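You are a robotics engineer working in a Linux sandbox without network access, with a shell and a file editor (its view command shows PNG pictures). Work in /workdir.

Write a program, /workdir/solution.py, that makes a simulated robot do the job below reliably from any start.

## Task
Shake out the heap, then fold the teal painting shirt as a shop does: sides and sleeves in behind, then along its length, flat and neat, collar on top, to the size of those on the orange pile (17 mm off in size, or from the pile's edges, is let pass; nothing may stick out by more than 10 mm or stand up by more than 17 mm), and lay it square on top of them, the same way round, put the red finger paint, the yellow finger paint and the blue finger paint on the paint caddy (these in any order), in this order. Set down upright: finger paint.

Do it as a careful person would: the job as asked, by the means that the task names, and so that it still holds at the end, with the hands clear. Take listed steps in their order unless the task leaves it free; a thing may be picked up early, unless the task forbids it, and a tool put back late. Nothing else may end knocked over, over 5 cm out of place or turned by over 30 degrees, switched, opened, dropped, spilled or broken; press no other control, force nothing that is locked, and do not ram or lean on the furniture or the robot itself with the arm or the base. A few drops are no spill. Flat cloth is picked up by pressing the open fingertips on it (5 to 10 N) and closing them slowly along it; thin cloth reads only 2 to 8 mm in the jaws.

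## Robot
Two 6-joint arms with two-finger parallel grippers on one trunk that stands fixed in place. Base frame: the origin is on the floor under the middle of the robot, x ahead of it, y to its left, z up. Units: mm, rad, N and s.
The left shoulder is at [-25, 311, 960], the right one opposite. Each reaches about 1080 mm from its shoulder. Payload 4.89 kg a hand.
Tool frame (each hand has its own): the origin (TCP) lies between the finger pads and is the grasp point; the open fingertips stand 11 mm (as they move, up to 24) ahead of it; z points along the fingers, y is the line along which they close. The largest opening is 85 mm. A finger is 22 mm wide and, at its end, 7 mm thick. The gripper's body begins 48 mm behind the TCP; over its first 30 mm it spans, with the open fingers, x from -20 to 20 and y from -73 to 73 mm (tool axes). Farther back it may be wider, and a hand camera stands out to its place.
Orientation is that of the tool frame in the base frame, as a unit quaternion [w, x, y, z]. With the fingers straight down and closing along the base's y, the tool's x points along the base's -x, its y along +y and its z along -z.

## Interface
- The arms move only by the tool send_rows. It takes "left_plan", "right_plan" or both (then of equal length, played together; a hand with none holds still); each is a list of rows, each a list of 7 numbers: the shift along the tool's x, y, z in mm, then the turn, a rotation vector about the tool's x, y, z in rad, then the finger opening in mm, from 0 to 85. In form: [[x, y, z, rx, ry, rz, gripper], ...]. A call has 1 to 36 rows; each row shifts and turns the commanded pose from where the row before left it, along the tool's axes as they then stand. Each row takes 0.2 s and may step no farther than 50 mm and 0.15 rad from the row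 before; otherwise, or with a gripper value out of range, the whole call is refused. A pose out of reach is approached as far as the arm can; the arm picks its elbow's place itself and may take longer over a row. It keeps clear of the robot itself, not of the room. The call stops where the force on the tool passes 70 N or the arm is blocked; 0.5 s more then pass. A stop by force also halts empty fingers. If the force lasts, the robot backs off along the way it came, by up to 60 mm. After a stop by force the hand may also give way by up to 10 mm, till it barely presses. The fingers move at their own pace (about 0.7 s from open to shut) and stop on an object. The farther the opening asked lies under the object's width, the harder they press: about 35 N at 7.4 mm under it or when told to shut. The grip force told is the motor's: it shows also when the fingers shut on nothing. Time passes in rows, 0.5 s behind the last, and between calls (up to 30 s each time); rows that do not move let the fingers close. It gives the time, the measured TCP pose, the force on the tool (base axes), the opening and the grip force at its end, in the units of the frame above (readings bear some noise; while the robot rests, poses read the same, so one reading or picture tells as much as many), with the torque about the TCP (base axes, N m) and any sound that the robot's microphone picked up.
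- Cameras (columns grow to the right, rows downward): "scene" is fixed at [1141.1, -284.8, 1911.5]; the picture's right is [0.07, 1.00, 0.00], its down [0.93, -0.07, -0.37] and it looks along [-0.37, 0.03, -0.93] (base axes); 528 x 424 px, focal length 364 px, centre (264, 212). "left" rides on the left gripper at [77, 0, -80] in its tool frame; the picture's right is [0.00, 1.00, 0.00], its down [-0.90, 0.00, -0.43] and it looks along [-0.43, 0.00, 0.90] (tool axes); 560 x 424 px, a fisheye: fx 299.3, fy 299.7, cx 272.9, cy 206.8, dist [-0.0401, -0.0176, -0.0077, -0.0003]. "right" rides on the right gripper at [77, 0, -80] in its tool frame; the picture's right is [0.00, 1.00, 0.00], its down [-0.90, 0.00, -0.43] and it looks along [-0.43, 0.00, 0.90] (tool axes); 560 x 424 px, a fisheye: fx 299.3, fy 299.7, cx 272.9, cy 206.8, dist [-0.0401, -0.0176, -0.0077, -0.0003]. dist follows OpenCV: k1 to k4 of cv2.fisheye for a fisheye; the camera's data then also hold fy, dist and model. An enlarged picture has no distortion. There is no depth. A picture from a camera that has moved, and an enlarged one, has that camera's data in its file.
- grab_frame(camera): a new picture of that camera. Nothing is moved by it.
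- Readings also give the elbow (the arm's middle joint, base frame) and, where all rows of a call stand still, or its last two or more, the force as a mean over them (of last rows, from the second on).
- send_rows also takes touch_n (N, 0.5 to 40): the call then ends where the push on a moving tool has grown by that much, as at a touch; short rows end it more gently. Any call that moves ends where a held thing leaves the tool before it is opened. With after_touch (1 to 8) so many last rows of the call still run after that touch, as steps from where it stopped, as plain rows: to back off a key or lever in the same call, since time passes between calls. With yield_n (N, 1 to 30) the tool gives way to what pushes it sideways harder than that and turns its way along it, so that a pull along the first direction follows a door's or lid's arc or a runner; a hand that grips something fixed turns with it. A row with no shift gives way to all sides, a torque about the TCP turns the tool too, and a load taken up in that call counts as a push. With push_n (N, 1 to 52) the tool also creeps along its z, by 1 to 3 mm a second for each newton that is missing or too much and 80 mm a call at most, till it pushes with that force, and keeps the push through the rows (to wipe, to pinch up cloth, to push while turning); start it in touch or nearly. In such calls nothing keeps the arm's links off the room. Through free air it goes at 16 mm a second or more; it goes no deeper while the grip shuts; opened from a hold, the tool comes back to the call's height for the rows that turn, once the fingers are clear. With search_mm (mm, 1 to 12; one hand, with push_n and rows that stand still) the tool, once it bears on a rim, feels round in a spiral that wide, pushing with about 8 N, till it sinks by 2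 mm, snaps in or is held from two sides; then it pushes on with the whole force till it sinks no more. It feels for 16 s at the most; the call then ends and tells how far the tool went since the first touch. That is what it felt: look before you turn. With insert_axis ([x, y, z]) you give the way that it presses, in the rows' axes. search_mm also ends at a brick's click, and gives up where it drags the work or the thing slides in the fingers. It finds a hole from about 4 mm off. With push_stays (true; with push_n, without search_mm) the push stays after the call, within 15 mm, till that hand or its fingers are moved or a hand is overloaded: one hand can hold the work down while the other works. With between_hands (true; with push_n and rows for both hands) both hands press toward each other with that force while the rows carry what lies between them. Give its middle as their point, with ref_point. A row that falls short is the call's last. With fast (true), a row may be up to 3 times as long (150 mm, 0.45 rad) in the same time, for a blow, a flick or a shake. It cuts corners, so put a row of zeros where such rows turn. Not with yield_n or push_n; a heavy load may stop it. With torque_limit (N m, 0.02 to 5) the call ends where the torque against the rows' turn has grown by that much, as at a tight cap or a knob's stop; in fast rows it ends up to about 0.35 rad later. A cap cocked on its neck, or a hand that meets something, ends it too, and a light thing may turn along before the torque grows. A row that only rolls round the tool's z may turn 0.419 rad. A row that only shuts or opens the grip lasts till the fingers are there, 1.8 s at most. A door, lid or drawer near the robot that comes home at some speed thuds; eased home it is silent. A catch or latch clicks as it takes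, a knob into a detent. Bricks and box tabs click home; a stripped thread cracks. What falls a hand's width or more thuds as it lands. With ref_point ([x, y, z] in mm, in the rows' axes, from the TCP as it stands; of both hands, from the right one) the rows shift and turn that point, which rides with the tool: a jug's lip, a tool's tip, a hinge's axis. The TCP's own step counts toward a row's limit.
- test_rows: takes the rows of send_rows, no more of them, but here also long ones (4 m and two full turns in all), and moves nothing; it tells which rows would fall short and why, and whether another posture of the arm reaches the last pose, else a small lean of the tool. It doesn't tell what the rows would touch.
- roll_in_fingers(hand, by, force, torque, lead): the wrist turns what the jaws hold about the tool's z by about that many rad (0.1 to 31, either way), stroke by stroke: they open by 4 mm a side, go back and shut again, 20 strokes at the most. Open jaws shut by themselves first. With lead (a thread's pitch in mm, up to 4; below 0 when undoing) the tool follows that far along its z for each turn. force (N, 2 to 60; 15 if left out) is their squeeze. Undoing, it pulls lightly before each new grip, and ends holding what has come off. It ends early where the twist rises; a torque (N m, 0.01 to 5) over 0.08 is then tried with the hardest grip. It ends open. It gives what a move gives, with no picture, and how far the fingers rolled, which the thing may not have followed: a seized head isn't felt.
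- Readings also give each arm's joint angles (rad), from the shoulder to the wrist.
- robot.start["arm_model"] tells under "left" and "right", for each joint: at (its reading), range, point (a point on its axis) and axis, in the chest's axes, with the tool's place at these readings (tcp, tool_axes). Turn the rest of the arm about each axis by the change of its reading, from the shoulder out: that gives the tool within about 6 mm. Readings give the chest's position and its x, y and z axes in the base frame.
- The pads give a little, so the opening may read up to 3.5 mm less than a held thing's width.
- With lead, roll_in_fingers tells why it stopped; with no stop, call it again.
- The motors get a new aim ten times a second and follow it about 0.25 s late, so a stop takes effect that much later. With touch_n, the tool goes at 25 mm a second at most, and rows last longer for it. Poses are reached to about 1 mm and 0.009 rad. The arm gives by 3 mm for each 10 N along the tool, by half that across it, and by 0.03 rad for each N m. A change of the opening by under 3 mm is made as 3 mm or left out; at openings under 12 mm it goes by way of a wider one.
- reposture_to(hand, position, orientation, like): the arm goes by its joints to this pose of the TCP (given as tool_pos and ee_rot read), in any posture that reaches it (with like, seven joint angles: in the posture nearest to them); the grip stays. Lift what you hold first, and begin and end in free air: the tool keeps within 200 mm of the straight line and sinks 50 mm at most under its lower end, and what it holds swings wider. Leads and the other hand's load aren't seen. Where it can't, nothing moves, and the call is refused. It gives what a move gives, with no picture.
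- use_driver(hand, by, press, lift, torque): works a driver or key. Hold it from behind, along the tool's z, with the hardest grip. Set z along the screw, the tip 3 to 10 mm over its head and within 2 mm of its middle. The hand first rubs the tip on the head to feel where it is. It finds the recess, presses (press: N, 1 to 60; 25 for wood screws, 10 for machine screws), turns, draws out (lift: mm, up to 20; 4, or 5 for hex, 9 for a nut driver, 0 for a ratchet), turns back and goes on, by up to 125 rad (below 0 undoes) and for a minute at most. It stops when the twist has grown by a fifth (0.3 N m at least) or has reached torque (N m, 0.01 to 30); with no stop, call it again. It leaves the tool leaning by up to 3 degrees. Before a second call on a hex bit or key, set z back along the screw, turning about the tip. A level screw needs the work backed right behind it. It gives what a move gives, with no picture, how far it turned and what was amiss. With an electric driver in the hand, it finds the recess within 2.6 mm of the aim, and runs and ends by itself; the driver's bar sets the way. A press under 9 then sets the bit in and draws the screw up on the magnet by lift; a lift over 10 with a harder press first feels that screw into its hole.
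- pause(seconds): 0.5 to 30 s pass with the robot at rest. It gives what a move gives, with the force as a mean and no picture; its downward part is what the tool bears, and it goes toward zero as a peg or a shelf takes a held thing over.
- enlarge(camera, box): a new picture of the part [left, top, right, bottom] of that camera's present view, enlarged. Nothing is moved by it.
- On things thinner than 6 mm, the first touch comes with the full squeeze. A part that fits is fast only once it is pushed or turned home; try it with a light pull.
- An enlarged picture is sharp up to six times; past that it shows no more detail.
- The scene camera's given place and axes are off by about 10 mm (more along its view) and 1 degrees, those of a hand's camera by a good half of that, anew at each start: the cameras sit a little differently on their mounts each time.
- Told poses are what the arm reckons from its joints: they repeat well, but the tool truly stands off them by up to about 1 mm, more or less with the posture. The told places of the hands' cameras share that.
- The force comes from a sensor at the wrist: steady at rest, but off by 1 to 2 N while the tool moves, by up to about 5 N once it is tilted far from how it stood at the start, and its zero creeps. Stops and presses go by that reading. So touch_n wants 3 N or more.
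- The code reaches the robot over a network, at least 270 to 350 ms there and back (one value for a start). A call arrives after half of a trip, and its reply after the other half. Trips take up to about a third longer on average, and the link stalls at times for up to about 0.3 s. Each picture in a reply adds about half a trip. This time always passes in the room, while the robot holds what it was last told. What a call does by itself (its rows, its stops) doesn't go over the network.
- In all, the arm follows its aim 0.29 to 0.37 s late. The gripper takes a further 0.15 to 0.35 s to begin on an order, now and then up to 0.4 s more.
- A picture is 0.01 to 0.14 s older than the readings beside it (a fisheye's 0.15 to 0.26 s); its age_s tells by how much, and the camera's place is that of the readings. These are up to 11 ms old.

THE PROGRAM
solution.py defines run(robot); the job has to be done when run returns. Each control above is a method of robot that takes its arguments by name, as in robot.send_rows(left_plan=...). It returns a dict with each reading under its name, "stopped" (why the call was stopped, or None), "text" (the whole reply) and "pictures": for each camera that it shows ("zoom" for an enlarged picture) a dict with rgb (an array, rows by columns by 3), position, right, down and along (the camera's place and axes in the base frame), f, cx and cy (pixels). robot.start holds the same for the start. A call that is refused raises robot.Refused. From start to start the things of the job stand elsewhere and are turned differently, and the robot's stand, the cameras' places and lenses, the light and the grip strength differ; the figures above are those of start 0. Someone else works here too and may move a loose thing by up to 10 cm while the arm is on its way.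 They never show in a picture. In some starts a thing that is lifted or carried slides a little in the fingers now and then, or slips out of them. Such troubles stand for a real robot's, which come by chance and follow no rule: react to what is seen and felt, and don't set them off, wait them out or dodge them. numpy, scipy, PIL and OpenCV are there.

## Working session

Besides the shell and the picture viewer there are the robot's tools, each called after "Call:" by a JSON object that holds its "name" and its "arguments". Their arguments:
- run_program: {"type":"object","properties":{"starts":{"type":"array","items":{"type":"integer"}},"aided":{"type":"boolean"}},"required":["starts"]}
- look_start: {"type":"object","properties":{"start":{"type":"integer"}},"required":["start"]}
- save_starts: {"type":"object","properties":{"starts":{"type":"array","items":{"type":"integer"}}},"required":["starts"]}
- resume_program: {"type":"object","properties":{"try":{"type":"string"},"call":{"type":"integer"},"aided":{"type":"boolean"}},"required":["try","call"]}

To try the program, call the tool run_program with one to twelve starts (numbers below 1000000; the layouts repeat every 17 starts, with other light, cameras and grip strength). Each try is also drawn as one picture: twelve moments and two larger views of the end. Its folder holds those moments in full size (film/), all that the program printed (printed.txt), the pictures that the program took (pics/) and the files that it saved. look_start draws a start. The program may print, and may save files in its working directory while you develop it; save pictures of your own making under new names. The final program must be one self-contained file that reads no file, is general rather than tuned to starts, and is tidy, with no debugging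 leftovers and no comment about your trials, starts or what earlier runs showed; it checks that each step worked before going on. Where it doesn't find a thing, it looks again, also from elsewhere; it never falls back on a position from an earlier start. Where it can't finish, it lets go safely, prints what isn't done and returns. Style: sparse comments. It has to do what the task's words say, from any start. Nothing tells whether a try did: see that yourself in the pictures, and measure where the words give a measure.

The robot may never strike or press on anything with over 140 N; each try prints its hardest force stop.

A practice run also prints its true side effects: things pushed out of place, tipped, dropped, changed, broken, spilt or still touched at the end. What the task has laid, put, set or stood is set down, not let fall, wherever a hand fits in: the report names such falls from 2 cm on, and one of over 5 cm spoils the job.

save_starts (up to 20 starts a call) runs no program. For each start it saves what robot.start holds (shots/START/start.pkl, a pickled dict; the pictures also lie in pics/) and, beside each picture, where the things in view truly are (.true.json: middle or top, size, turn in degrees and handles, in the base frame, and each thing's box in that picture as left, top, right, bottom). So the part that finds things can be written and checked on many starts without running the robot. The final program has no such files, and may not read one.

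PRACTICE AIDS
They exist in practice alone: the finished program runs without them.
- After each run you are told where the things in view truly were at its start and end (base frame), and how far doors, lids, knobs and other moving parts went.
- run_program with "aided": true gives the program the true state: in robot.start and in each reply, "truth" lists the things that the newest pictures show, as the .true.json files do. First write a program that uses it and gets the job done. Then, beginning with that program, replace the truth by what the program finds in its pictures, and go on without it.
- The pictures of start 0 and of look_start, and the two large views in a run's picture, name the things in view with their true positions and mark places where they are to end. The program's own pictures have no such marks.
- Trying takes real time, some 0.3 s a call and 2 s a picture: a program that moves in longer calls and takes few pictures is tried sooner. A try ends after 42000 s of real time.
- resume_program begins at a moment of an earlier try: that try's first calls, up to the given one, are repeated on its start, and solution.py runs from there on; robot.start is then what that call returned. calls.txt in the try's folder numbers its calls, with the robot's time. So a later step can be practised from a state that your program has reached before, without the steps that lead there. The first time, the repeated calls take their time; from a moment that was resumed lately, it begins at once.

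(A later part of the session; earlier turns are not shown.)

```bash
cd /workdir && sed -n 520,1030p solution.py
```

```text
        for dot in blobs(opened(oval & (s > 0.3), 4), 150):
            tone = np.degrees(np.angle(np.exp(1j * rad(h[dot])).mean()))
            hue = min(PRINT_DOTS, key=lambda k: hue_gap(tone, k))
            if dot.sum() < 800 and hue_gap(tone, hue) < 20:
                seen.append(complex(*grid.place(middle(dot))[:2]))
                model.append(complex(*PRINT_DOTS[hue]))
        if len(seen) >= 4:
            seen, model = np.array(seen), np.array(model)
            angle = np.angle(np.sum((seen - seen.mean()) * np.conj(model - model.mean())))
            shifts = seen - model * np.exp(1j * angle)
            if np.abs(shifts - shifts.mean()).max() < 9:
                return np.array([shifts.mean().real, shifts.mean().imag, grid.z]), angle
    return None


def outline(mask, grid):
    line = max(cv2.findContours(mask.astype(np.uint8), cv2.RETR_EXTERNAL, cv2.CHAIN_APPROX_NONE)[0], key=len)
    return grid.place(line[:, 0, ::-1])


def footprint(pictures, grid):
    """Where all pictures show the shirt; what is raised off the table drops out."""
    mask, seen = np.ones(grid.shape, bool), np.zeros(grid.shape, bool)
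    for picture in pictures:
        rgb = picture.sample(grid.points)
        teal = closed(is_teal(rgb), 3)
        mask &= teal | (rgb.max(-1) < 25)
        seen |= teal
    parts = blobs(opened(mask & seen, 2), 3000)
    return ndimage.binary_fill_holes(parts[0]) if parts else None


def low_ends(picture, centre):
    """Rays to the low ends of the shirt that hangs about centre, and the shirt's mask."""
    origin = picture.pose()[0]
    across = np.cross(unit(at(centre - origin, 0)), UP)
    sheet = centre + np.arange(-130, 170)[:, None, None] * UP + np.arange(-170, 171)[:, None] * across
    r, g, b = np.moveaxis(cv2.GaussianBlur(picture.sample(sheet).astype(np.float32), (0, 0), 1.5), -1, 0)
    parts = blobs(opened((g - r > 0.28 * g) & (np.abs(b - 0.92 * g) < 0.25 * g + 3) | (r + g + b < 20), 4), 2500)
    parts = [part for part in parts if part[-1].any()]
    if not parts:
        return [], None
    low = ndimage.gaussian_filter1d(np.where(parts[0].any(0), parts[0].argmax(0), len(sheet)).astype(float), 1.5)
    ends = find_peaks(-low, prominence=7, distance=18)[0]
    rays = []
    for end in ends[low[ends] < low.min() + 65]:
        near = np.arange(max(0, end - 14), min(len(low), end + 15))
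        rays.append(unit(sheet[int(low[end]), int(near[low[near] < low[end] + 5].mean())] - origin))
    return rays, picture.pixels(sheet[parts[0]][::5])


def hanging_ends(pictures, centre):
    """The two places that best explain the low ends in all pictures, or None."""
    views = [(picture, *low_ends(picture, centre)) for picture in pictures]
    rays = [(picture.pose()[0], ray) for picture, found, _ in views for ray in found]
    origins, rays = (np.reshape([item[i] for item in rays], (-1, 3)) for i in (0, 1))
    points = (origins[:, None] + np.arange(170, 430, 4)[:, None] * rays[:, None]).reshape(-1, 3)
    if not len(points):
        return None
    miss = np.minimum(np.linalg.norm(np.cross(points[:, None] - origins, rays), axis=-1), 25) ** 2
    outside = sum(np.minimum(cKDTree(mask).query(picture.pixels(points))[0], 25) ** 2
                  for picture, _, mask in views if mask is not None)
    cost = np.minimum(miss[:, None], miss[None]).sum(-1) + outside + outside[:, None]
    gap = points[:, None] - points
    cost += 0.01 * (np.linalg.norm(gap[..., :2], axis=-1) - 75) ** 2 + 1e4 * (np.linalg.norm(gap, axis=-1) < 35)
    return points[list(np.unravel_index(np.argmin(cost), cost.shape))]


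def side_of(mask, grid, p, u, first, last):
    """The mask's edge to the left of the line through p along u, between two distances: a point and a direction."""
    v, along = np.cross(UP, u), np.arange(first, last, 4.0)
    inside = grid.read(mask, p + along[:, None, None] * u + np.arange(-260.0, 260)[:, None] * v) > 0.5
    along, aside = along[inside.any(1)], 259.5 - inside[inside.any(1), ::-1].argmax(1)
    if len(along) < 5:
        raise Trouble("the shirt does not lie as it should")
    slope = theilslopes(aside, along)[0]
    return p + np.median(aside - slope * along) * v, unit(u + slope * v)


def crossing(mask, grid, p, u):
    """Where the line through p along u enters and leaves the mask."""
    line = p + np.arange(-450.0, 450)[:, None] * u
    inside = np.flatnonzero(grid.read(mask, line) > 0.5)
    if not len(inside):
        raise Trouble("the shirt does not lie as it should")
    return line[inside[0]], line[inside[-1]]


POT_RADIUS, POT_HEIGHT, POT_GRIP = 21.0, 52.0, 37.0
CARRY, LOW_CARRY = TABLE + 144, TABLE + 107
PAINT_HUES = {"red": (358, 18), "yellow": (52, 11.5), "blue": (222, 20)}
CADDY, CADDY_FLOOR, CADDY_RIM = np.array([130.0, 125.0]), TABLE + 11, TABLE + 36


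def pot_skin():
    """Points on the painted parts of a pot, about its middle, and their normals times their areas."""
    skin = []
    for e in map(heading, rad(np.arange(0, 360, 10))):
        skin += [(20.5 * e + z * UP, 3 * 3.6 * e) for z in (-24.5, -21.5, -18.5, 9.5, 12.5, 15.5, 18.5, 21.5, 24.5)]
        skin += [(r * e + 26 * end * UP, 3 * 0.175 * r * end * UP) for r in np.arange(1.5, 21, 3) for end in (1, -1)]
    return np.array(skin).swapaxes(0, 1)


POT_SKIN = pot_skin()


def upright_to(axis):
    """The least turn that takes the vertical to an axis."""
    return turn(np.arccos(np.clip(axis[2], -1, 1)) * heading(azimuth(axis) + np.pi / 2))


def paint(picture, colour):
    """How much each pixel looks like the paint."""
    h, s, v = hsv(cv2.GaussianBlur(picture.rgb, (0, 0), 0.8))
    hue, width = PAINT_HUES[colour]
    # Glare pales a blue lid the most.
    palest = 0.2 - 0.16 * (v > 0.4) * (colour == "blue")
    return (np.clip((width - hue_gap(h, hue)) / 3 + 0.5, 0, 1) * np.clip((s - palest) / 0.15, 0, 1) * (v > 0.1)).astype(np.float32)


def inside(caddy, p, margin=0.0):
    return bool((np.abs((p - caddy[0]) @ rz(caddy[1]))[:2] < CADDY / 2 - margin).all())


def agreement(picture, painted, centres, axis):
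    """How well the paint in a picture agrees with a pot at each of the centres."""
    points, normals = POT_SKIN @ upright_to(axis).T
    facing = np.maximum(0, normals @ unit(picture.pose()[0] - centres.mean(0)))
    # Paint in the shade often doesn't show, so missing it costs little there.
    lit = np.clip(normals[:, 2] / np.linalg.norm(normals, axis=1), 0.15, 1)
    seen = picture.sample(centres[:, None] + points, painted)
    return (seen - lit * (1 - seen)) @ facing / (np.pi * POT_RADIUS ** 2)


def find_pot(picture, colour, grid, caddy, standing=0.2):
    """The middle and the axis, toward the lid, of a pot within the grid, or None; standing favours an upright one."""
    painted = paint(picture, colour)

    def resting(p, axis):
        return at(p, floor + POT_HEIGHT / 2 * abs(axis[2]) + POT_RADIUS * np.hypot(*axis[:2]))

    def refined(p, axis):
        def placed(x):
            leaning = unit(axis + upright_to(axis) @ [x[2], x[3], 0] / 40)
            leaning = leaning if axis[2] else unit(at(leaning, 0))
            return resting(p[:2] + x[:2], leaning), leaning

        def misfit(x):
            centre, leaning = placed(x)
            return 0.002 * np.hypot(x[2], x[3]) * abs(axis[2]) - agreement(picture, painted, centre[None], leaning)[0]

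        fit = minimize(misfit, np.zeros(4), method="Nelder-Mead", options=dict(initial_simplex=4 * np.eye(5, 4), xatol=0.2, fatol=0.002))
        return -fit.fun, *placed(fit.x)

    cover = picture.sample(grid.points, painted)
    cover = ndimage.uniform_filter(cover, int(40 / grid.step)) - ndimage.uniform_filter(cover, int(90 / grid.step))
    seen = grid.place(np.unravel_index(np.argmax(cover), cover.shape))
    ring = at(seen, TABLE) + [[36 * heading(az) for az in rad(np.arange(0, 360, 10))]]
    floor = CADDY_FLOOR if inside(caddy, seen) else TABLE + 6 * (is_pale(picture.sample(ring)).mean() > 0.4)
    trials = []
    for axis in [UP] + [heading(az) for az in rad(np.arange(0, 360, 20))]:
        centres = Map(seen, 40, resting(seen, axis)[2], 4.0).points.reshape(-1, 3)
        scores = agreement(picture, painted, centres, axis)
        trials.append((scores.max() + axis[2], centres[scores.argmax()], axis))
    score, centre, axis = max((refined(p, axis) for _, p, axis in sorted(trials, key=lambda t: -t[0])[:3]),
                              key=lambda fit: fit[0] + standing * fit[2][2])
    return (centre, axis) if score > 0.4 and np.linalg.norm(centre - seen) < 90 else None


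def lid_height(picture, colour, near):
    """The height of the level lid of a pot that is held at or under a place."""
    ring = np.array([heading(az) for az in rad(np.arange(0, 360, 10))])
    places = np.concatenate([Map(near, 12, z, 2.0).points.reshape(-1, 3) for z in near[2] + np.arange(-30, 7, 2)])[:, None]
    painted = paint(picture, colour)
    # The pot's side shows beyond the lid's near edge.
    side = 18 * UP * (ring @ (picture.pose()[0] - near) > POT_RADIUS)[:, None]
    within = picture.sample(places + (POT_RADIUS - 2) * ring, painted) + picture.sample(places + (POT_RADIUS - 2) * ring - side, painted)
    beyond = picture.sample(places + (POT_RADIUS + 2) * ring - side, painted)
    return places[np.argmax((within - 2 * beyond).sum(1)), 0, 2]


def rim_scores(picture, places, az, step):
    """How well a caddy fits at each place: its rim is light, and a dark wall shows on the camera's side of it."""
    tone = np.log(picture.sample(places).astype(np.float32)[..., :2].sum(-1) + 30)
    view = (picture.pose()[0] - places) @ rz(az)
    score = 0.0
    for axis in (0, 1):
        ridge = -ndimage.gaussian_filter1d(tone, 2.2 / step, axis, order=2) / step ** 2
        wall = np.clip(view[..., axis] / view[..., 2] / 0.2, -1, 1)
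        drop = tone - np.where(wall > 0, np.roll(tone, -round(5 / step), axis), np.roll(tone, round(5 / step), axis))
        line = np.tanh(ridge / 0.025) + np.abs(wall) * np.tanh(drop / 0.4)
        line = np.sqrt(np.maximum(0.01, ndimage.uniform_filter1d(line, int(106 / step), 1 - axis)))
        score += sum(np.roll(line, round(side * (CADDY[axis] / 2 - 2.5) / step), axis) for side in (1, -1)) / 4
    return score


def find_caddy(pictures, near, half):
    """The middle and heading of the caddy, or None."""
    headings = rad(np.arange(0, 180, 3))
    for step, reach in ((1.5, half), (1.0, 6)):
        grid, rim, fits = Map([0, 0], reach + 75, 0.0, step), int(72 / step), []
        for az in headings:
            places = at(near, CADDY_RIM) + grid.points @ rz(az).T
            score = np.mean([rim_scores(picture, places, az, step) for picture in pictures], axis=0)[rim:-rim, rim:-rim]
            fits.append((score.max(), places[rim:-rim, rim:-rim].reshape(-1, 3)[score.argmax()], az))
        score, near, az = max(fits, key=lambda fit: fit[0])
        headings = az + rad(np.arange(-3, 4))
    return (near, az) if score > 0.8 else None


class Table:
    """What is known of the table: its near edge and the orange pile."""

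    def __init__(self, rig):
        self.rig, self.overview = rig, rig.picture("scene")
        self.edge = self.pile = self.facing = self.rim = self.right = None

    def look(self, centre, half, z=TABLE + 4, step=1.0):
        grid = Map(centre, half, z, step)
        corners = grid.points[::grid.shape[0] - 1, ::grid.shape[1] - 1].reshape(-1, 3)
        return self.rig.close_up(self.overview, corners), grid

    def survey(self):
        """Views the table with all cameras, makes them agree, and finds the edge and the pile."""
        rig = self.rig
        orange = find_orange(self.overview)
        if orange is None:
            self.stand_back()
            orange = find_orange(rig.picture("scene"))
        if orange is None:
            raise Trouble("the orange pile was not found")
        pile, right = orange.mean(0), orange[:, 1].min()
        edge = find_edge(self.overview, [right - 380, right - 40])
        targets = {"left": at(pile, TABLE) + [-110, 130, 0], "right": np.array([edge + 200, right - 230, TABLE])}
        pictures = [self.look(targets["right"], 330)[0], self.look(targets["left"] + [60, 30, 0], 260)[0]]
        for off, tilt, roll, distance in ((0, 25, 80, 330), (0, 10, 0, 430), (35, 20, -60, 330)):
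            paths = []
            for hand, target in targets.items():
                R = aim(outward(hand, target) - SIDE[hand] * rad(off), rad(tilt), -SIDE[hand] * rad(roll))
                paths.append(rig.path(hand).to(viewing(target, R, distance + 40 * (hand == "left")), R, 85).wait(2))
            rig.go(*paths)
            pictures += [rig.picture(hand) for hand in HANDS]
        calibrate(pictures, rig.mounts, Map([880, right - 60], [340, 620], TABLE, 2.0))
        self.edge, self.right, self.pile = find_edge(pictures[0], [right - 380, right - 40]), right, pile
        self.clear_view()
        if not (self.find_pile() or any(self.find_pile(picture) for picture in pictures if picture.camera == "left")):
            raise Trouble("the orange pile was not found")

    def find_pile(self, picture=None):
        """Looks where the pile was; tells whether its print was seen."""
        picture, grid = picture or self.look(self.pile, 240, PILE_TOP)[0], Map(self.pile, 240, PILE_TOP)
        parts = blobs(opened(is_orange(picture.sample(grid.points)), 4), 8000)
        found = parts and find_print(picture, grid, parts[0])
        if found:
            self.pile, self.facing = found
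            self.rim = picture.on_plane(picture.pixels(outline(hull(parts[0]), grid)), PILE_TOP - 12)
            self.right = self.rim[:, 1].min()
        return bool(found)

    def reach_left(self):
        """How much reach the right hand has left over the pile's far half."""
        return joints("right", self.pile + [50, -60, 230], aim(self.facing, 1.1))[1]

    def floor(self, points):
        """The height of what lies under the points."""
        gap = (np.abs((points - self.pile) @ rz(self.facing))[:, :2] - FOLDED / 2).max(1)
        z = TABLE + (PILE_TOP + 8 - TABLE) * np.clip((52 - gap) / 30, 0, 1)
        return np.where(points[:, 0] > self.edge - 10, z, 0.0)

    def stand_back(self):
        self.rig.go(*(path.to([330, 400 * SIDE[path.hand], 1100], DOWN) for path in self.rig.paths()))

    def clear_view(self, paths=None):
        left, right = paths or self.rig.paths()
        left.to([self.edge - 100, self.right + 130, 960], aim(rad(-60)))
        right.to([self.edge - 70, self.right - 480, 960], aim(rad(100)))
        self.rig.go(left, right)


# ---------------------------------------------------------------- handling cloth

BODY = np.array([[x, y, -48] for x in (-22, 22) for y in (-60, 60)] + [[0, 0, -20]]
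                + [[x, y, -110] for x in (-42, 42) for y in (-42, 42)]
                + [[x, y, z] for x in (60, 98) for y in (-20, 20) for z in (-65, -105)])


def hold(middle, az, span, rows=0, pitch=0.0, splay=0.0, rise=0.0, yaws=(-90, 90)):
    """Two hands side by side, facing az, reached after some rows; rise lifts the left one."""
    return np.array([*middle, az, span, pitch, splay, rise, *rad(yaws), rows], float)


def lean_to_reach(hand, P, R, margin=30, easing=0.3):
    """The least lean of the tool, to or from its shoulder, that lets the fingertips reach P."""
    axis = np.cross(heading(outward(hand, P)), UP)
    folded = joints(hand, P - 20 * R[:, 2], R)[0][3] > 2.45
    best = -np.inf, R
    for degrees in range(86):
        S = turn(axis * rad(-degrees if folded else degrees)) @ R
        q, left = joints(hand, P - 20 * S[:, 2], S)
        if q[3] < 2.45 if folded else left > margin - easing * degrees:
            return S
        best = max(best, (left, S), key=lambda item: item[0])
    return best[1]


class Hands:
    """Moves of one or both hands with cloth."""

    def __init__(self, rig, table):
        self.rig, self.table, self.go, self.paths = rig, table, rig.go, rig.paths

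    def headroom(self, p, R):
        points = p + BODY @ R.T
        return (points[:, 2] - self.table.floor(points)).min() - 4

    def pose(self, key, hand):
        az, span, pitch, splay, rise = key[3:8]
        P = key[:3] + heading(az + np.pi / 2) * SIDE[hand] * span / 2 + UP * rise * (hand == "left")
        P[2] = max(P[2], self.table.floor(P[None])[0] + 2)
        yaw = key[8 + HANDS.index(hand)]
        R = rz(az) @ turn([0, -pitch, 0]) @ turn([-splay * SIDE[hand], 0, 0]) @ aim(yaw)
        twist = az + yaw - outward(hand, P)
        R = lean_to_reach(hand, P, R @ rz(twist - np.clip(twist, -2.8, 2.8)))
        p = P - 20 * R[:, 2]
        return p + UP * max(0.0, -self.headroom(p, R)), R

    def held(self, az, **options):
        """The present hold, facing about az."""
        A, B = (p + 20 * R[:, 2] for p, R in (self.rig.told[hand] for hand in HANDS))
        return hold(at((A + B) / 2, B[2]), az + wrap(azimuth(B - A) + np.pi / 2 - az),
                    np.linalg.norm((A - B)[:2]), rise=A[2] - B[2], **options)

    def rigid(self, az):
        """The present hold, and poses for holds that keep the hands as they stand to each other; span adds to theirs."""
        held = {hand: (p + 20 * R[:, 2], R) for hand, (p, R) in self.rig.told.items()}
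        centre = (held["left"][0] + held["right"][0]) / 2

        def pose(key, hand, lean=True):
            offset = rz(key[3] - az) @ (held[hand][0] - centre)
            P = key[:3] + offset + unit(offset) * key[4] / 2
            R = rz(key[3]) @ turn([0, -key[5], 0]) @ turn([-key[6] * SIDE[hand], 0, 0]) @ rz(-az) @ held[hand][1]
            if lean and joints(hand, P - 20 * R[:, 2], R)[1] < 2:
                R = lean_to_reach(hand, P, R, 3, 0)
            return P - 20 * R[:, 2], R

        return hold(centre, az, 0), pose

    def carry(self, keys, calm=1, pose=None):
        """Paths through holds. Averaging over one swing of the cloth (calm rows) leaves it hanging still."""
        pose = pose or self.pose
        rows = [a + (b - a) * u for a, b in zip(keys, keys[1:]) for u in np.arange(1, b[-1] + 1) / b[-1]]
        rows = np.array([keys[0]] * (calm - 1) + rows + [keys[-1]] * (calm - 1))
        paths = self.paths()
        for path in paths:
            odd = turn_of(path.R @ pose(keys[0], path.hand)[1].T)
            for i in range(len(rows) - calm + 1):
                p, R = pose(rows[i:i + calm].mean(0), path.hand)
                S = turn(odd * max(0.0, 1 - (i + 1) / 8)) @ R
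                path.add(p + 20 * (R[:, 2] - S[:, 2]), S)
        return paths

    def stances(self, hand, P, z, az, lean=0):
        """Tool orientations for a pinch with the jaws across az, the nearest to a lean (degrees) first."""
        found = []
        for off in range(-60, 61, 5):
            if abs(az + rad(off) - outward(hand, P)) > 2.95:
                continue
            for tilt in range(-50, 66, 5):
                R = aim(az + rad(off), rad(tilt))
                p = touching(P, R, z)
                if min(spare(hand, p, R), spare(hand, p + 45 * UP, R)) > 7 and self.headroom(p, R) > 0:
                    found.append((abs(off) + 0.4 * abs(tilt - lean) + (tilt - lean) ** 2 / 400, R))
        if not found:
            raise Trouble("the shirt is out of reach")
        return sorted(found, key=lambda item: item[0])

    def pair_stance(self, points, z, yaws, leans):
        """Orientations for a pinch with both hands that keep the arms apart."""
        left, right = (self.stances(hand, P, z, yaw, lean) for hand, P, yaw, lean in zip(HANDS, points, yaws, leans))
        pairs = sorted(((a + b, A, B) for a, A in left[:150] for b, B in right[:10]), key=lambda item: item[0])
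        rooms = []
        for _, A, B in pairs:
            a, b = touching(points[0], A, z), touching(points[1], B, z)
            rooms.append(min(elbow_room((a + [0, y, 40], A), (b, B)) for y in (0, 60, 120)))
            if rooms[-1] > 8:
                break
        return pairs[np.argmax(rooms)][1:]

    def hover(self, spots, z, openings):
        paths = {}
        for hand in sorted(spots, reverse=True):
            (P, R), path, opening = spots[hand], self.rig.path(hand), openings[HANDS.index(hand)]
            over = touching(P, R, z + 40)
            if "right" in paths and P[1] < spots["right"][0][1] + 100:
                aside = over + [0, 170, 0]
                path.to(aside + UP * max(0.0, 15 - self.headroom(aside, R)), R, opening)
                path.wait(len(paths["right"].rows) - len(path.rows) - 3)
            else:
                path.to(over + 45 * UP, R, opening)
            paths[hand] = path.to(over, R, opening)
        self.go(*paths.values())

    def pinch(self, spots, z, openings, least, push=9.5):
        """Presses the fingertips on the cloth and shuts them, again and harder where they catch too little."""
        rig = self.rig
        self.hover(spots, z, openings)
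        free, wide = {hand: rig.force(hand)[2] for hand in spots}, dict(rig.grip)
        self.go(*(rig.path(hand).to(touching(P, R, z + 12), rows=2).to(touching(P, R, z, wide[hand]), rows=3).wait(2)
                  for hand, (P, R) in spots.items()))
        hands = list(spots)
        for attempt in range(3):
            # The fingertips advance as they shut, so the hand gives way.
            back = {hand: (fingertips(30) - fingertips(wide[hand])) * rig.told[hand][1][:, 2] for hand in hands}
            if attempt:
                self.go(*(rig.path(hand).by(back[hand], grip=wide[hand]).wait(3) for hand in hands))
            missing = {hand: np.clip(push + 1.5 * attempt - rig.force(hand)[2] + free[hand], -10, 8) for hand in hands}
            if max(abs(n) for n in missing.values()) > 1:
                self.go(*(rig.path(hand).by(-UP * n / 2.3).wait(1) for hand, n in missing.items()))
            if halfway := [rig.path(hand).jaws(wide[hand] / 2 + 15).jaws(30, 3, -0.6 * back[hand]).by(-0.4 * back[hand], rows=2)
                           for hand in hands if wide[hand] > 40]:
                self.go(*halfway)
            rig.play(*(rig.path(hand).to(grip=0) for hand in hands))
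            hands = [hand for hand in hands if rig.opening(hand) < least]
            if not hands:
                break
        return self.holding(spots)

    def pinch_both(self, points, yaws, openings, least, z=TABLE - 2.5, leans=(0, 0)):
        return self.pinch(dict(zip(HANDS, zip(points, self.pair_stance(points, z, yaws, leans)))), z, openings, least)

    def tauten(self, most):
        """Moves the right hand away from the left one until the cloth between them pulls."""
        away = unit(self.rig.told["right"][0] - self.rig.told["left"][0])
        self.rig.play(self.rig.path("right").by(most * away, step=3.5), touch_n=3.5)

    def holding(self, hands=HANDS):
        return min(self.rig.opening(hand) for hand in hands) >= 0.8

    def check_hold(self, hands=HANDS):
        if not self.holding(hands):
            raise Trouble("the shirt slipped from the fingers")

    def release(self, paths, opening, retreat, withdraw=0.0):
        """Opens the fingers at the end of the paths, draws them out of the cloth and clears the view."""
        for path in paths:
            path.jaws(opening, 1).wait(4)
            for shift in (retreat - withdraw * path.R[:, 2], 60 * UP):
                P = path.p + 20 * path.R[:, 2] + shift
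                R = lean_to_reach(path.hand, P, path.R)
                path.to(P - 20 * R[:, 2], R, rows=2)
        self.table.clear_view(paths)

    def let_go(self):
        """Brings what is still held down on the table, opens the fingers and takes the hands clear."""
        rig, table = self.rig, self.table
        held = [hand for hand in HANDS if rig.grip[hand] in (0, POT_GRIP) and self.holding([hand])]
        if held:
            hand, other = held[0], HANDS[held[0] == "left"]
            rig.play(rig.path(other).to(grip=50).by(70 * UP).to([430, 480 * SIDE[other], 1100], DOWN))
            p = rig.told[hand][0]
            if p[2] > CARRY + 20:
                P = np.array([table.edge + 190, table.right - 170, TABLE + 40])
                R = lean_to_reach(hand, P, aim(outward(hand, P)))
                rig.play(rig.path(hand).to(at(P, 1050), lean_to_reach(hand, at(P, 1050), R), step=25).to(at(P, CARRY), R, step=25))
            rig.play(rig.path(hand).to(at(rig.told[hand][0], TABLE + 30), step=10), touch_n=4)
        for hand in HANDS:
            if rig.told[hand][0][2] < 900:
                rig.play(rig.path(hand).to(grip=max(52, rig.grip[hand])).by(100 * UP, step=20))


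# ---------------------------------------------------------------- the shirt

WIDTH, NECK, FOLD_LINE, HEM_INSET = 325.0, 110.0, 89.0, 50.0
HOOK = np.array([580.0, 20.0, 1340.0])


class Shirt:
    """Shakes the shirt out, folds it and lays it on the pile."""

    def __init__(self, rig, table):
        self.rig, self.table, self.hands = rig, table, Hands(rig, table)
        self.go, self.carry, self.along = rig.go, self.hands.carry, None

    def look(self, least):
        """The shirt on the free part of the table, which must reach at least so far along x and y."""
        for half in ([260, 350], [330, 480]):
            picture, grid = self.table.look([self.table.edge + 190, self.table.right - 170], half)
            mask = shirt_mask(picture, grid)
            if mask is not None and (np.ptp(outline(mask, grid), axis=0)[:2] > least).all():
                return mask, grid
        raise Trouble("the shirt does not lie as it should")

    def take(self, pinch):
        """Looks and pinches anew while a hand comes up empty."""
        for _ in range(3):
            if pinch():
                return
            self.hands.release(self.rig.paths(), 45, 20 * UP)
        raise Trouble("the shirt could not be picked up")

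    def find_heap(self):
        grid = Map([820, 150], [280, 600], TABLE + 20, 2.0)
        for _ in range(2):
            mask = shirt_mask(self.rig.picture("scene"), grid)
            if mask is not None:
                return at(grid.place(middle(mask)), TABLE)
            self.table.stand_back()
        raise Trouble("the teal shirt was not found")

    def pinch_cuff(self):
        """A cuff lies open at the heap's right end."""
```

```bash
cd /workdir && sed -n 1030,1545p solution.py
```

```text
        """A cuff lies open at the heap's right end."""
        rig, heap = self.rig, self.find_heap()
        picture, grid = self.table.look(heap, 220, TABLE + 2)
        R = aim(rad(20), rad(10))
        self.go(rig.path("left").to(viewing(heap + [20, -50, 0], R, 300), R, 85).wait(2), self.scan_path(62))
        mask = footprint([picture, rig.picture("left")], grid)
        if mask is None:
            return False
        rim = outline(mask, grid)
        corner = rim[np.argmax(rim @ heading(rad(-72)))]
        inward = unit(grid.place(middle(mask)) - corner)
        P = corner + 19 * inward
        R = self.hands.stances("left", P, TABLE, azimuth(inward) - np.pi / 2)[0][1]
        return self.hands.pinch({"left": (P, R)}, TABLE - 1, [32], 2.0, 7)

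    def hang(self, path):
        self.go(calmed(path.to(HOOK, aim(rad(20), rad(15)), step=30), 6).wait(4))
        self.hands.check_hold(["left"])

    def hang_by_cuff(self):
        self.take(self.pinch_cuff)
        p, R = self.rig.told["left"]
        above, az = at(p + 20 * R[:, 2], 1000) - [20, 0, 0], azimuth(R[:, 1]) - np.pi / 2
        path = self.rig.path("left").to(above, lean_to_reach("left", above, aim(az)))
        self.hang(path.to([660, 180, 1260], aim(az, rad(20)), step=40))

    def scan_path(self, degrees):
        R = aim(rad(degrees), rad(60))
        return self.rig.path("right").to(viewing(HOOK - 480 * UP, R, 290, (-0.43, 0, 0.9)), R, 85).wait(2)

    def find_free_cuff(self, twist):
        """Two ends hang lowest: a corner of the hem, and the free cuff, which lies about twist round from the hand."""
        pictures = []
        for degrees in (62, 88, 114, 140):
            self.go(self.scan_path(degrees))
            pictures.append(self.rig.picture("right"))
        p, R = self.rig.told["left"]
        ends = hanging_ends(pictures, p - 480 * UP)
        if ends is None:
            raise Trouble("the shirt does not hang from the hand")
        gap = ends[0] - ends[1]
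        return ends if np.cos(azimuth(gap) - azimuth(-R[:, 0]) - twist) + gap[2] / 30 > 0 else ends[::-1]

    def take_free_cuff(self, twist):
        rig = self.rig
        for _ in range(4):
            cuff, hem = self.find_free_cuff(twist)
            for az in sorted(rad(np.arange(50, 141, 5)), key=lambda az: abs(wrap(az - azimuth(hem - cuff)))):
                R = aim(az, rad(65))
                p = cuff + 20 * UP - 8 * R[:, 2]
                if min(spare("right", p - back * R[:, 2], R) for back in (0, 55, 110)) > 10:
                    break
            self.go(rig.path("right").to(p - 110 * R[:, 2], R, 78).to(p, step=30))
            rig.play(rig.path("right").to(grip=0))
            if rig.opening("right") > 2:
                break
            self.go(rig.path("right").jaws(78).to(p - 110 * R[:, 2]))
        self.hands.check_hold()

    def shake_and_spread(self):
        """Holding both cuffs, draws the shirt over the table's edge; takes it back and tells so if it does not lie open."""
        rig, edge, y = self.rig, self.table.edge, max(self.table.right - 185, -375)

        def over(x, height, rows):
            return hold([edge + x, y, TABLE + height], 0, 410, rows, yaws=(80, 90))

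        paths = rig.paths()
        for path in paths:
            path.to(*self.hands.pose(over(-70, 380, 0), path.hand), rows=20)
        self.go(*(calmed(path, 3) for path in paths))
        shake = [over(-70, height, 1) for height in (380, 440, 440, 330, 330, 440, 440, 330, 330, 380, 380)]
        self.go(*self.carry(shake), fast=True)
        self.hands.check_hold(["left"])
        keys = [shake[-1], over(-70, 380, 2), over(-60, 130, 7), over(290, 170, 11), over(325, 50, 4)]
        self.go(*self.carry(keys))
        body = rig.picture("scene").sample(Map([edge + 140, y], [28, 132], TABLE + 4, 4.0).points)
        if self.hands.holding() and is_wood(body).mean() < 0.1:
            return True
        self.go(*self.carry([keys[-1], over(180, 300, 8), over(-70, 440, 10)], 3))
        return False

    def shake_out(self):
        """The shirt then lies face down, hem near."""
        self.hang_by_cuff()
        # Once it has been spread, the shirt hangs turned further round.
        for twist in rad([-75, -135, -135, -165]):
            self.take_free_cuff(twist)
            if self.shake_and_spread():
                return self.hands.release(self.rig.paths(), 40, [0, 0, 30])
            self.go(self.rig.path("right").jaws(78).wait(3).by([0, -60, 40]))
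            self.hang(self.rig.path("left").by([0, 110, 90], step=30))
        raise Trouble("the shirt does not come open")

    def pinch_hem(self):
        rim = outline(*self.look([230, 340]))
        a, b = (rim[np.argmax(rim @ [-1, 0.8 * side, 0])] for side in (1, -1))
        v = unit(a - b)
        u = np.cross(v, UP)
        return self.hands.pinch_both([a + 14 * (u - v), b + 14 * (u + v)], azimuth(u) + rad([-90, 90]), (32, 32), 2.7)

    def turn_over(self):
        """By the corners of the hem: the shirt then lies face up, collar near, with a pleat across it."""
        edge = self.table.edge
        self.take(self.pinch_hem)
        start = self.hands.held(0)
        span, y = start[4] + 6, max(self.table.right - 180, -330 + 0.9 * (edge - 590))

        def over(x, height, rows):
            return hold([edge + x, y, TABLE + height], 0, span, rows)

        keys = [start, hold(start[:3] + [20, 0, 60], start[3], span, 2), over(90, 290, 6), over(40, 470, 5), over(18, 445, 2)]
        self.go(*self.carry(keys, 5))
        self.hands.check_hold()
        keys = [keys[-1], over(42, 418, 2), over(88, 385, 3), over(160, 310, 4), over(235, 235, 3), over(145, 160, 5),
                over(295, 30, 7), over(322, 8, 2)]
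        self.hands.release(self.carry(keys), 40, [15, 0, 0], 35)

    def pinch_fold_line(self):
        """The right fold line, at the shoulder and near the hem."""
        mask, grid = self.look([230, 320])
        rim, centre = outline(mask, grid), grid.place(middle(mask))
        hem, v = side_of(mask, grid, centre, heading(-np.pi / 2), -110, 110)
        u = np.cross(UP, v)
        side = crossing(mask, grid, hem - 55 * u, v)[1] + 55 * u
        left, right = (rim[np.argmax(rim @ (-u + 0.25 * sign * v))] for sign in (-1, 1))
        across, yaws = unit(unit(right - left) + v), [azimuth(u)] * 2

        def points(line):
            shoulder = crossing(mask, grid, right + (line - NECK / 2) * across, np.cross(UP, across))[0]
            return shoulder + 14 * u, side - (WIDTH / 2 - FOLD_LINE) * v - HEM_INSET * u

        # A leaning hand draws the collar toward the fold as it straightens.
        lean = np.linalg.norm(self.hands.pair_stance(points(FOLD_LINE), TABLE, yaws, (0, 0))[0][:2, 2])
        return self.hands.pinch_both(points(FOLD_LINE - 6 + 20 * lean), yaws, (32, 42), 3.0)

    def fold_sides(self):
        """Lifts the shirt by one fold line, so that this side drops behind, and lays it down over the other side."""
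        table, span, yaws = self.table, 363.0 - HEM_INSET, (-90, -90)
        self.take(self.pinch_fold_line)
        x, y = table.rim[table.rim[:, 0] < table.edge + 220, :2].T
        y = (y + 0.7 * np.maximum(0, x - table.edge - 173)).min(initial=table.right + 60) - 46
        # The collar may come to lie on the pile's corner where the left hand would not reach the strip's middle otherwise.
        y += np.clip(600 - np.sqrt(990 ** 2 - table.edge ** 2) - y, 0, 40)

        def over(x, height, rows, pitch=0.0):
            return hold([table.edge + x, y - span / 2, TABLE + height], 0, span, rows, pitch, yaws=yaws)

        start = self.hands.held(np.pi / 2, yaws=yaws)
        keys = [start, hold(start[:3] + [0, 10, 50], start[3] - 0.22, start[4], 2, splay=0.15, yaws=yaws),
                hold([table.edge + 135, y - 110, TABLE + 200], 0.6, span - 25, 7, yaws=yaws), over(-50, 370, 8)]
        self.go(*self.carry(keys, 5))
        self.hands.tauten(52)
        self.hands.check_hold()
        span = self.hands.held(0)[4] - 3
        keys = [over(-50, 370, 0), over(-45, 200, 6), over(179, 198, 10), over(159, 163, 3, 0.4), over(141, 118, 4, 0.9),
                over(123, 74, 4, 1.3), over(98, 52, 3, 1.3), over(45, 42, 4, 1.15), over(18, 16, 3, 0.95)]
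        self.hands.release(self.carry(keys), 22, [-20, 0, 20])

    def pinch_middle(self):
        table = self.table
        mask, grid = self.look([130, 360])
        table.find_pile()
        centre = grid.place(middle(mask))
        sides = [side_of(mask, grid, centre, heading(sign * np.pi / 2), -150, 150) for sign in (1, -1)]
        u = unit(sides[0][1] - sides[1][1])
        # The halves tend to part sideways, the more the further left the strip lies; a slanted fold makes up for it.
        self.along = rz(-0.052 - table.right / 8000) @ u
        v = np.cross(self.along, UP)
        a, b = crossing(mask, grid, centre + (((outline(mask, grid) - centre) @ u).max() - FOLDED[0] - 1) * u, v)
        if np.linalg.norm(a - b) > FOLDED[1] + 45:
            raise Trouble("the sides did not stay folded in")
        # The right hand reaches a far pile better if it pinches leaning the way it will have to stretch.
        leans = (25, -35) if table.reach_left() < 0 else (20, -20)
        return self.hands.pinch_both([(a + b) / 2 + side * 39 * v for side in (-1, 1)], [azimuth(v)] * 2, (54, 54), 4.8, TABLE, leans)

    def lay_on_pile(self, lift, pose, aside, splay):
        """Lifts the doubled strip and lays it down collar first, that much aside; gives the holds that lift it again."""
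        table = self.table

        def over(x, height, rows, pitch):
            place = table.pile + rz(table.facing) @ [x, aside * min(1, (height - 14) / 180), 8 + height]
            return hold(place, table.facing, 3, rows, pitch, splay)

        def reach(x, pitch):
            return min(spare(hand, *pose(over(x, 231, 0, pitch), hand, False)) for hand in HANDS)

        choices = [(x, pitch) for x in range(104, 8, -4) for pitch in (0.3, 0.5, 0.7, 0.9, 1.1, 1.3)]
        ahead, pitch = max(choices, key=lambda choice: min(2, reach(*choice)))
        # What the hands cannot reach is made up by swinging the hanging ends forward as they come down.
        short = 104 - ahead
        toss = 0.9 * short + short ** 3 / 6600
        swing, back = min(toss, 88), np.clip((toss - 88) / 0.7, 0, 88)
        keys = lift + [over(ahead - swing + back - 15, 258, 9, pitch), over(ahead - swing + back, 239, 2, pitch)]
        self.go(*(path.wait(2) for path in self.carry(keys, 4, pose)))
        self.hands.check_hold()
        keys = [keys[-1], over(ahead - swing, 237, 2, pitch), over(ahead, 231, 2, pitch), over(ahead - 3, 92 + ahead, 1, pitch),
                over(-15, 109, max(3, ahead // 17), max(0.7, pitch)), over(-77, 40, 4, 1.0), over(-100, 14, 3, 1.0)]
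        self.go(*(path.wait(1) for path in self.carry(keys, 1, pose)), fast=short > 0)
        return [keys[-1], over(-77, 50, 2, 1.0), over(-15, 125, 4, max(0.7, pitch)), over(ahead - 20, 225, 5, pitch)]

    def on_pile(self):
        """The shirt's outline in the pile's axes."""
        table = self.table
        picture, grid = table.look(table.pile, 220, PILE_TOP + 24)
        mask = shirt_mask(picture, grid)
        if mask is None:
            raise Trouble("the shirt is not on the pile")
        return ((outline(opened(mask, 4), grid) - table.pile) @ rz(table.facing))[:, :2]

    def fold_onto_pile(self):
        """Lifts the strip by its middle, so that it hangs doubled, and lays it on the pile."""
        self.take(self.pinch_middle)
        start, pose = self.hands.rigid(azimuth(self.along))
        # The collar drifts right under a stretched right arm and on a pile that is turned to the left.
        aside = 1 + 12 * min(self.table.facing, 0.2) - max(0, self.table.reach_left()) / 32
        # Turning the hands toward each other keeps the hanging sides closed; too much of it pleats them.
        splay = 0.05
        lift = [start, hold(start[:3] + [0, 15, 60], start[3] - 0.05, 3, 2),
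                hold(start[:3] + [10, 75, 220], start[3] - 0.35, 3, 5, 0, splay), hold(start[:3] + [40, 170, 300], 0.4, 3, 7, 0.15, splay)]
        lift = self.lay_on_pile(lift, pose, aside, splay)
        rim = self.on_pile()
        shoulders = rim[np.abs(rim[:, 0] - 65) < 20, 1]
        left, right = shoulders.max(initial=0), shoulders.min(initial=0)
        skew, wide = np.clip([(left + right) / 2, left - right - FOLDED[1]], -20, 20)
        off = max(abs(skew) + abs(wide) / 2, FOLDED[0] / 2 - rim[:, 0].max())
        # Laying it again widens it, which helps only where it lies too narrow or off the pile's edges.
        if wide < -9 or off > max(16, wide + 6):
            self.lay_on_pile(lift, pose, aside - 1.2 * skew, splay + (wide + 6) / 600)
        self.hands.release(self.rig.paths(), 20, -34 * heading(self.table.facing) + 18 * UP)

    def check_on_pile(self):
        rim = self.on_pile()
        size, off = np.ptp(rim, axis=0), np.abs(np.abs([rim.min(0), rim.max(0)]) - FOLDED / 2).max()
        print(f"The folded shirt measures {size[0]:.0f} x {size[1]:.0f} mm and lies within {off:.0f} mm of the pile's edges.")
        if off > 50:
            raise Trouble("the shirt does not lie square on the pile")
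        if max(off, *np.abs(size - FOLDED)) > 17:
            print("That is not as neat as was asked.")


# ---------------------------------------------------------------- the paints

CORNERS = [[x, y, 0] for x in (29, -29) for y in (27, -27)]
WALLS = [[17.5 * i, 16.5 * j, 0] for i in range(-2, 3) for j in range(-2, 3) if 2 in (abs(i), abs(j))]


def hand_points(opening):
    """Points on the fingers and the body of a hand, in its tool frame."""
    fingers = [[x, side * (opening / 2 + y), z] for side in (1, -1) for x in (-11, 0, 11)
               for y, z in ((0, 22), (8, 22), (9, 0), (14, -15), (28, -35))]
    return np.concatenate([fingers, BODY, [[x, y, -48] for x in (-22, 22) for y in (-30, 0, 30)]])


class Paints:
    """Stands the pots in the caddy with the right hand."""

    def __init__(self, rig, table):
        self.rig, self.table, self.pots, self.caddy, self.view = rig, table, {}, None, None

    def survey(self):
        """Finds the caddy and the pots from above, and what is missing with the hand's camera."""
        rig, table = self.rig, self.table
        table.clear_view()
        centre = np.array([table.edge + 250, table.right - 640, TABLE])
        picture, grid = table.look(centre + [0, 40, 0], [310, 370], TABLE + 45, 3.0)
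        self.pots, self.caddy, self.view = {}, None, picture
        for shift in (100, -100, None):
            self.caddy = self.caddy or find_caddy([picture], centre + [80, 0, 0], 260)
            for colour in PAINT_HUES if self.caddy else ():
                self.pots[colour] = self.pots.get(colour) or find_pot(picture, colour, grid, self.caddy)
            if shift is None or self.caddy and all(self.pots.values()):
                break
            R = aim(outward("right", centre), rad(20), rad(90))
            rig.go(rig.path("right").to(viewing(centre + [0, shift, 0], R, 380, (-0.43, 0, 0.9)), R, 85).wait(2))
            picture = rig.picture("right")
        if not self.caddy:
            raise Trouble("the paint caddy was not found")
        self.pots = {colour: pot for colour, pot in self.pots.items() if pot}

    def missing(self):
        home = [colour for colour, (centre, axis) in self.pots.items() if axis[2] > 0.9 and inside(self.caddy, centre, 20)]
        return [colour for colour in PAINT_HUES if colour not in home]

    def clearance(self, points, held):
        """How near the points come to the table, the caddy and the other pots when they are lowered from above."""
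        gaps = [points[:, 2] - np.where(points[:, 0] > self.table.edge - 8, TABLE + 3, 0)]
        aside = (np.abs((points - self.caddy[0]) @ rz(self.caddy[1]))[:, :2] - CADDY / 2).max(1)
        gaps.append(np.maximum(np.abs(aside + 2) - 2, points[:, 2] - CADDY_RIM + 4))
        for centre, axis in (pot for colour, pot in self.pots.items() if colour != held):
            aside = np.linalg.norm((points - centre)[:, :2], axis=1) - POT_RADIUS - 12 * (axis[2] < 0.5)
            gaps.append(np.maximum(aside, points[:, 2] - centre[2] - POT_HEIGHT / 2))
        return np.min(gaps)

    def holds(self, colour, centre, axis, grasp, opening):
        """Costs and poses for a grasp (tilt, roll, way short of the axis) whose fingertips end at the pot's middle."""
        tilt, roll, short = grasp
        standing, points = axis[2] > 0.7, hand_points(opening)
        Q = np.eye(3) if standing else upright_to(axis)
        lid = centre + POT_HEIGHT / 2 * (axis - Q @ UP) + Q @ UP * (1 + 22 * np.cos(tilt) + 11 * np.sin(tilt))
        found = []
        for az in azimuth(axis) + rad(np.arange(0, 360, 10)):
            p, R = lid - short * Q @ heading(az), Q @ aim(az, tilt, roll)
            reach = self.reach(p, R)
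            room = self.clearance(p + points @ R.T, colour) if reach > 4 and R[2, 2] < -0.4 and abs(self.wrist(p, R)) < 2.8 else 0
            if room > 1.5:
                # Jaws that close along a pot's lean set it straight.
                askew = 60 * abs(axis @ heading(az)) if standing else 60 * abs(R[2, 1])
                found.append((askew - 2 * min(room, 10) - 0.2 * min(reach, 30), p, R))
        return found

    def places(self, colour, grasp, avoid=()):
        """Holds that stand the pot in a free corner of the caddy, or else along a wall; the far ones are cheaper."""
        others = [centre for name, (centre, _) in self.pots.items() if name != colour] + list(avoid)
        found = []
        for offsets, extra in ((CORNERS, 0), (WALLS, 50)):
            for offset in () if found else offsets:
                slot = at(self.caddy[0] + rz(self.caddy[1]) @ offset, CADDY_FLOOR + POT_HEIGHT / 2)
                gap = min([54] + [np.linalg.norm((slot - centre)[:2]) for centre in others])
                far = (slot - self.caddy[0]) @ heading(outward("right", slot))
                if gap > 45:
                    found += [(cost + extra - 0.3 * far - 2 * gap, p, R) for cost, p, R in self.holds(colour, slot, UP, grasp, 52)]
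        return found

    @staticmethod
    def reach(p, R):
        return min(spare("right", p, R), spare("right", at(p, CARRY), R))

    @staticmethod
    def wrist(p, R):
        return joints("right", p, R)[0][6]

    def over(self, p):
        return np.linalg.norm((self.rig.told["right"][0] - p)[:2]) < 15

    def way_free(self, colour, p):
        """Whether the held pot is upright and passes the other two on its way to a place."""
        way = np.linspace(self.rig.told["right"][0], p, 40)
        gaps = [np.linalg.norm((way - centre)[:, :2], axis=1).min() for name, (centre, _) in self.pots.items() if name != colour]
        return len(gaps) == 2 and min(gaps) > 50 and all(axis[2] > 0.7 for _, axis in self.pots.values())

    def carry(self, colour, p, R):
        """Where the way is free, a pot goes just clear of the caddy's rim, so that it cannot fall far."""
        path = self.rig.path("right")
        if not self.way_free(colour, p):
            path.to(at(path.p, CARRY), step=25).wait(1)
        return path.to(at(p, path.p[2]), R, step=30)

    def plan(self, colour):
        """The grasp and the pose to pick with that also serve best for setting the pot down, or None."""
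        plans, short = [], 0.0 if self.pots[colour][1][2] > 0.7 else 10.0
        for grasp in [(rad(tilt), roll, short) for tilt in (0, 10, 20, 30, 40, 50, 60) for roll in (0, np.pi)]:
            places = sorted(self.places(colour, grasp), key=lambda item: item[0])[:12]
            for cost, p, R in self.holds(colour, *self.pots[colour], grasp, 66) if places else ():
                rest = min(more + 3 * abs(self.wrist(p, R) - self.wrist(q, S)) for more, q, S in places)
                plans.append((cost + rest + 8 * grasp[0] + 2 * abs(self.wrist(p, R) - self.wrist(*self.rig.told["right"])), grasp, p, R))
        return min(plans, key=lambda item: item[0])[1:] if plans else None

    def turning_plan(self, colour):
        """For a lying pot: poses that take it by its sides or ends and lay it on the free table, lid near; or None."""
        (centre, axis), plans = self.pots[colour], []
        spot = np.array([self.table.edge + 110, self.table.right - 330, TABLE + POT_RADIUS])
        for quarter, tilt, roll, shift in product(range(4), rad(np.arange(-45, 46, 15)), rad(np.arange(-30, 31, 15)), (0, -12, 12)):
            R = turn(roll * axis) @ aim(azimuth(axis) + quarter * np.pi / 2, tilt)
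            p, width = centre + R @ [shift, 0, -15], POT_HEIGHT if quarter % 2 else 2 * POT_RADIUS
            room = self.clearance(p + hand_points(width + 11) @ R.T, colour)
            # A finger may ease a neighbouring pot a little aside.
            if room < -4 or self.reach(p, R) < 4:
                continue
            for off in rad([0, -50, 50]):
                spin = rz(outward("right", spot) + np.pi + off - azimuth(axis))
                q, S = spot + spin @ (p - centre), spin @ R
                if self.reach(q, S) > 10:
                    plans.append((np.abs([tilt, roll, off, shift / 20]).sum() - min(room, 5), width, p, R, q, S))
        return min(plans, key=lambda item: item[0])[1:] if plans else None

    def lift(self, p, R, opening, width=2 * POT_RADIUS):
        """Comes down on a pot, grips it and rises; tells whether the fingers closed on it."""
        rig = self.rig
        rig.go(rig.path("right").to(at(p, CARRY), R, opening).to(p + 45 * UP))
        if rig.play(rig.path("right").to(p, step=15), touch_n=8):
            rig.play(rig.path("right").to(grip=POT_GRIP))
        gripped = self.holding() and abs(rig.opening("right") - width) < 5
        if not gripped:
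            rig.play(rig.path("right").to(grip=opening))
        rig.play(rig.path("right").to(at(rig.told["right"][0], LOW_CARRY if gripped else CARRY), step=25))
        return gripped

    def lower(self, colour, p, R):
        rig = self.rig
        if rig.play(self.carry(colour, p, R)):
            rig.play(rig.path("right").to(p - 8 * UP, step=10), touch_n=4)

    def leave(self, width=2 * POT_RADIUS):
        rig = self.rig
        rig.play(rig.path("right").to(grip=width + 10))
        rig.play(rig.path("right").to(at(rig.told["right"][0], CARRY), step=18))

    def turn_round(self, colour):
        if self.pots[colour][1][2] < 0.7 and (plan := self.turning_plan(colour)):
            width, p, R, q, S = plan
            if self.lift(p, R, width + 11, width) and self.holding():
                self.lower(colour, q, S)
            self.leave(width)

    def pick(self, colour):
        """Looks again from over the pot, grips its lid and lifts it; gives the grasp, or None where that failed."""
        rig = self.rig
        for _ in range(3):
            if not (plan := self.plan(colour)):
                return self.turn_round(colour)
            grasp, p, R = plan
            if self.over(p) and rig.told["right"][1][:, 1] @ R[:, 1] > 0.9:
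                break
            rig.go(rig.path("right").to(at(p, CARRY), R, 66).wait(2))
            centre, axis = self.pots[colour]
            pot = find_pot(rig.picture("right"), colour, Map(centre, 130, centre[2] + 20, 3.0), self.caddy, 0.6 * axis[2])
            if pot is None:
                return None
            if axis[2] > 0.7 < pot[1][2] and np.linalg.norm(pot[0] - centre) < 15:
                pot = pot[0] + POT_HEIGHT / 2 * (pot[1] - axis), axis
            self.pots[colour] = pot
        return grasp if self.lift(p, R, 66) else None

    def holding(self):
        return self.rig.opening("right") > POT_GRIP and self.rig.reading["right_grip_force"] > 5

    def stands(self, colour, place):
        """A touch well above the place is the caddy's rim, unless the pot has slid down in the fingers."""
        p = self.rig.told["right"][0]
        return p[2] < place[2] + 15 or lid_height(self.rig.picture("right"), colour, p) < CADDY_FLOOR + POT_HEIGHT + 9

    def best_place(self, colour, grasp, avoid):
        """The pose to set the pot down with; a free way and the place that the hand is already over are favoured."""
        here = self.rig.told["right"]
        places = self.places(colour, grasp, avoid) or self.places(colour, grasp)
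        if not places:
            raise Trouble(f"there is no place for the {colour} paint")
        costs = [cost + 3 * abs(self.wrist(p, R) - self.wrist(*here)) - 6 * self.over(p) - 15 * self.way_free(colour, p)
                 for cost, p, R in places]
        return places[np.argmin(costs)][1:]

    def set_down(self, colour, grasp):
        """Looks again from over the caddy and lowers the pot until it stands; tells whether it was held till then."""
        rig, avoid = self.rig, []
        for _ in range(3):
            for looks in range(3):
                if not self.holding():
                    return False
                p, R = self.best_place(colour, grasp, avoid)
                if self.over(p) or looks == 2:
                    break
                rig.play(self.carry(colour, p, R).wait(2))
                self.follow_caddy()
            for inward in (0.0, 0.3):
                spot = p + inward * at(self.caddy[0] - p, 0)
                self.lower(colour, spot, R)
                if not self.holding() or self.stands(colour, p):
                    return self.holding()
                rig.play(rig.path("right").to(at(spot, CARRY)))
            avoid.append(p)
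        raise Trouble(f"the {colour} paint could not be set down")

    def follow_caddy(self):
        """Where the caddy has not been moved, the survey's view of it is the better one: no arm hides it there."""
        (old, az), near = self.caddy, self.rig.picture("right")
        view = self.table.look(old, 200, CADDY_RIM)[0]
        found = find_caddy([view, near], old, 115)
        if not found or np.linalg.norm(found[0] - old) < 22:
            self.caddy = find_caddy([self.view, near], old, 25) or self.caddy
            return
        spin = rz(wrap(4 * (found[1] - az)) / 4)
        for colour, (centre, axis) in self.pots.items():
            if inside(self.caddy, centre):
                self.pots[colour] = found[0] + spin @ (centre - old), axis
        self.caddy, self.view = found, view

    def rank(self, centre, axis):
        """Lying pots need the most room, so they come first; then those that stand in the others' way to the caddy."""
        return axis[2] > 0.7, np.linalg.norm(centre - self.caddy[0])

    def put_away(self):
        """A pot that slips from the fingers is taken up and set down again, wherever it has landed."""
        tries, slipped = dict.fromkeys(PAINT_HUES, 0), dict.fromkeys(PAINT_HUES, False)
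        self.survey()
        while waiting := [colour for colour in self.pots if (colour in self.missing() or slipped[colour]) and tries[colour] < 6]:
            colour = min(waiting, key=lambda name: (tries[name] // 3, *self.rank(*self.pots[name])))
            tries[colour] += 1
            if grasp := self.pick(colour):
                slipped[colour] = not self.set_down(colour, grasp)
                self.leave()
            self.survey()
        if self.missing():
            raise Trouble("not on the caddy: " + ", ".join(self.missing()))


# ---------------------------------------------------------------- the job

def run(robot):
    rig = Rig(robot)
    table = Table(rig)
    shirt = Shirt(rig, table)
    jobs = [("shake out the heap", [table.survey, shirt.shake_out]),
            ("fold the sides in", [shirt.turn_over, shirt.fold_sides]),
            ("fold the shirt onto the pile", [shirt.fold_onto_pile, shirt.check_on_pile]),
            ("put the paints on the caddy", [Paints(rig, table).put_away])]
    try:
        while jobs:
            for step in jobs[0][1]:
                step()
            jobs.pop(0)
        print("All steps are done.")
    except (Trouble, ValueError, robot.Refused) as trouble:
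        print(f"Stopped: {trouble}. Not done: {'; '.join(name for name, _ in jobs)}.")
        with suppress(robot.Refused):
            shirt.hands.let_go()
```

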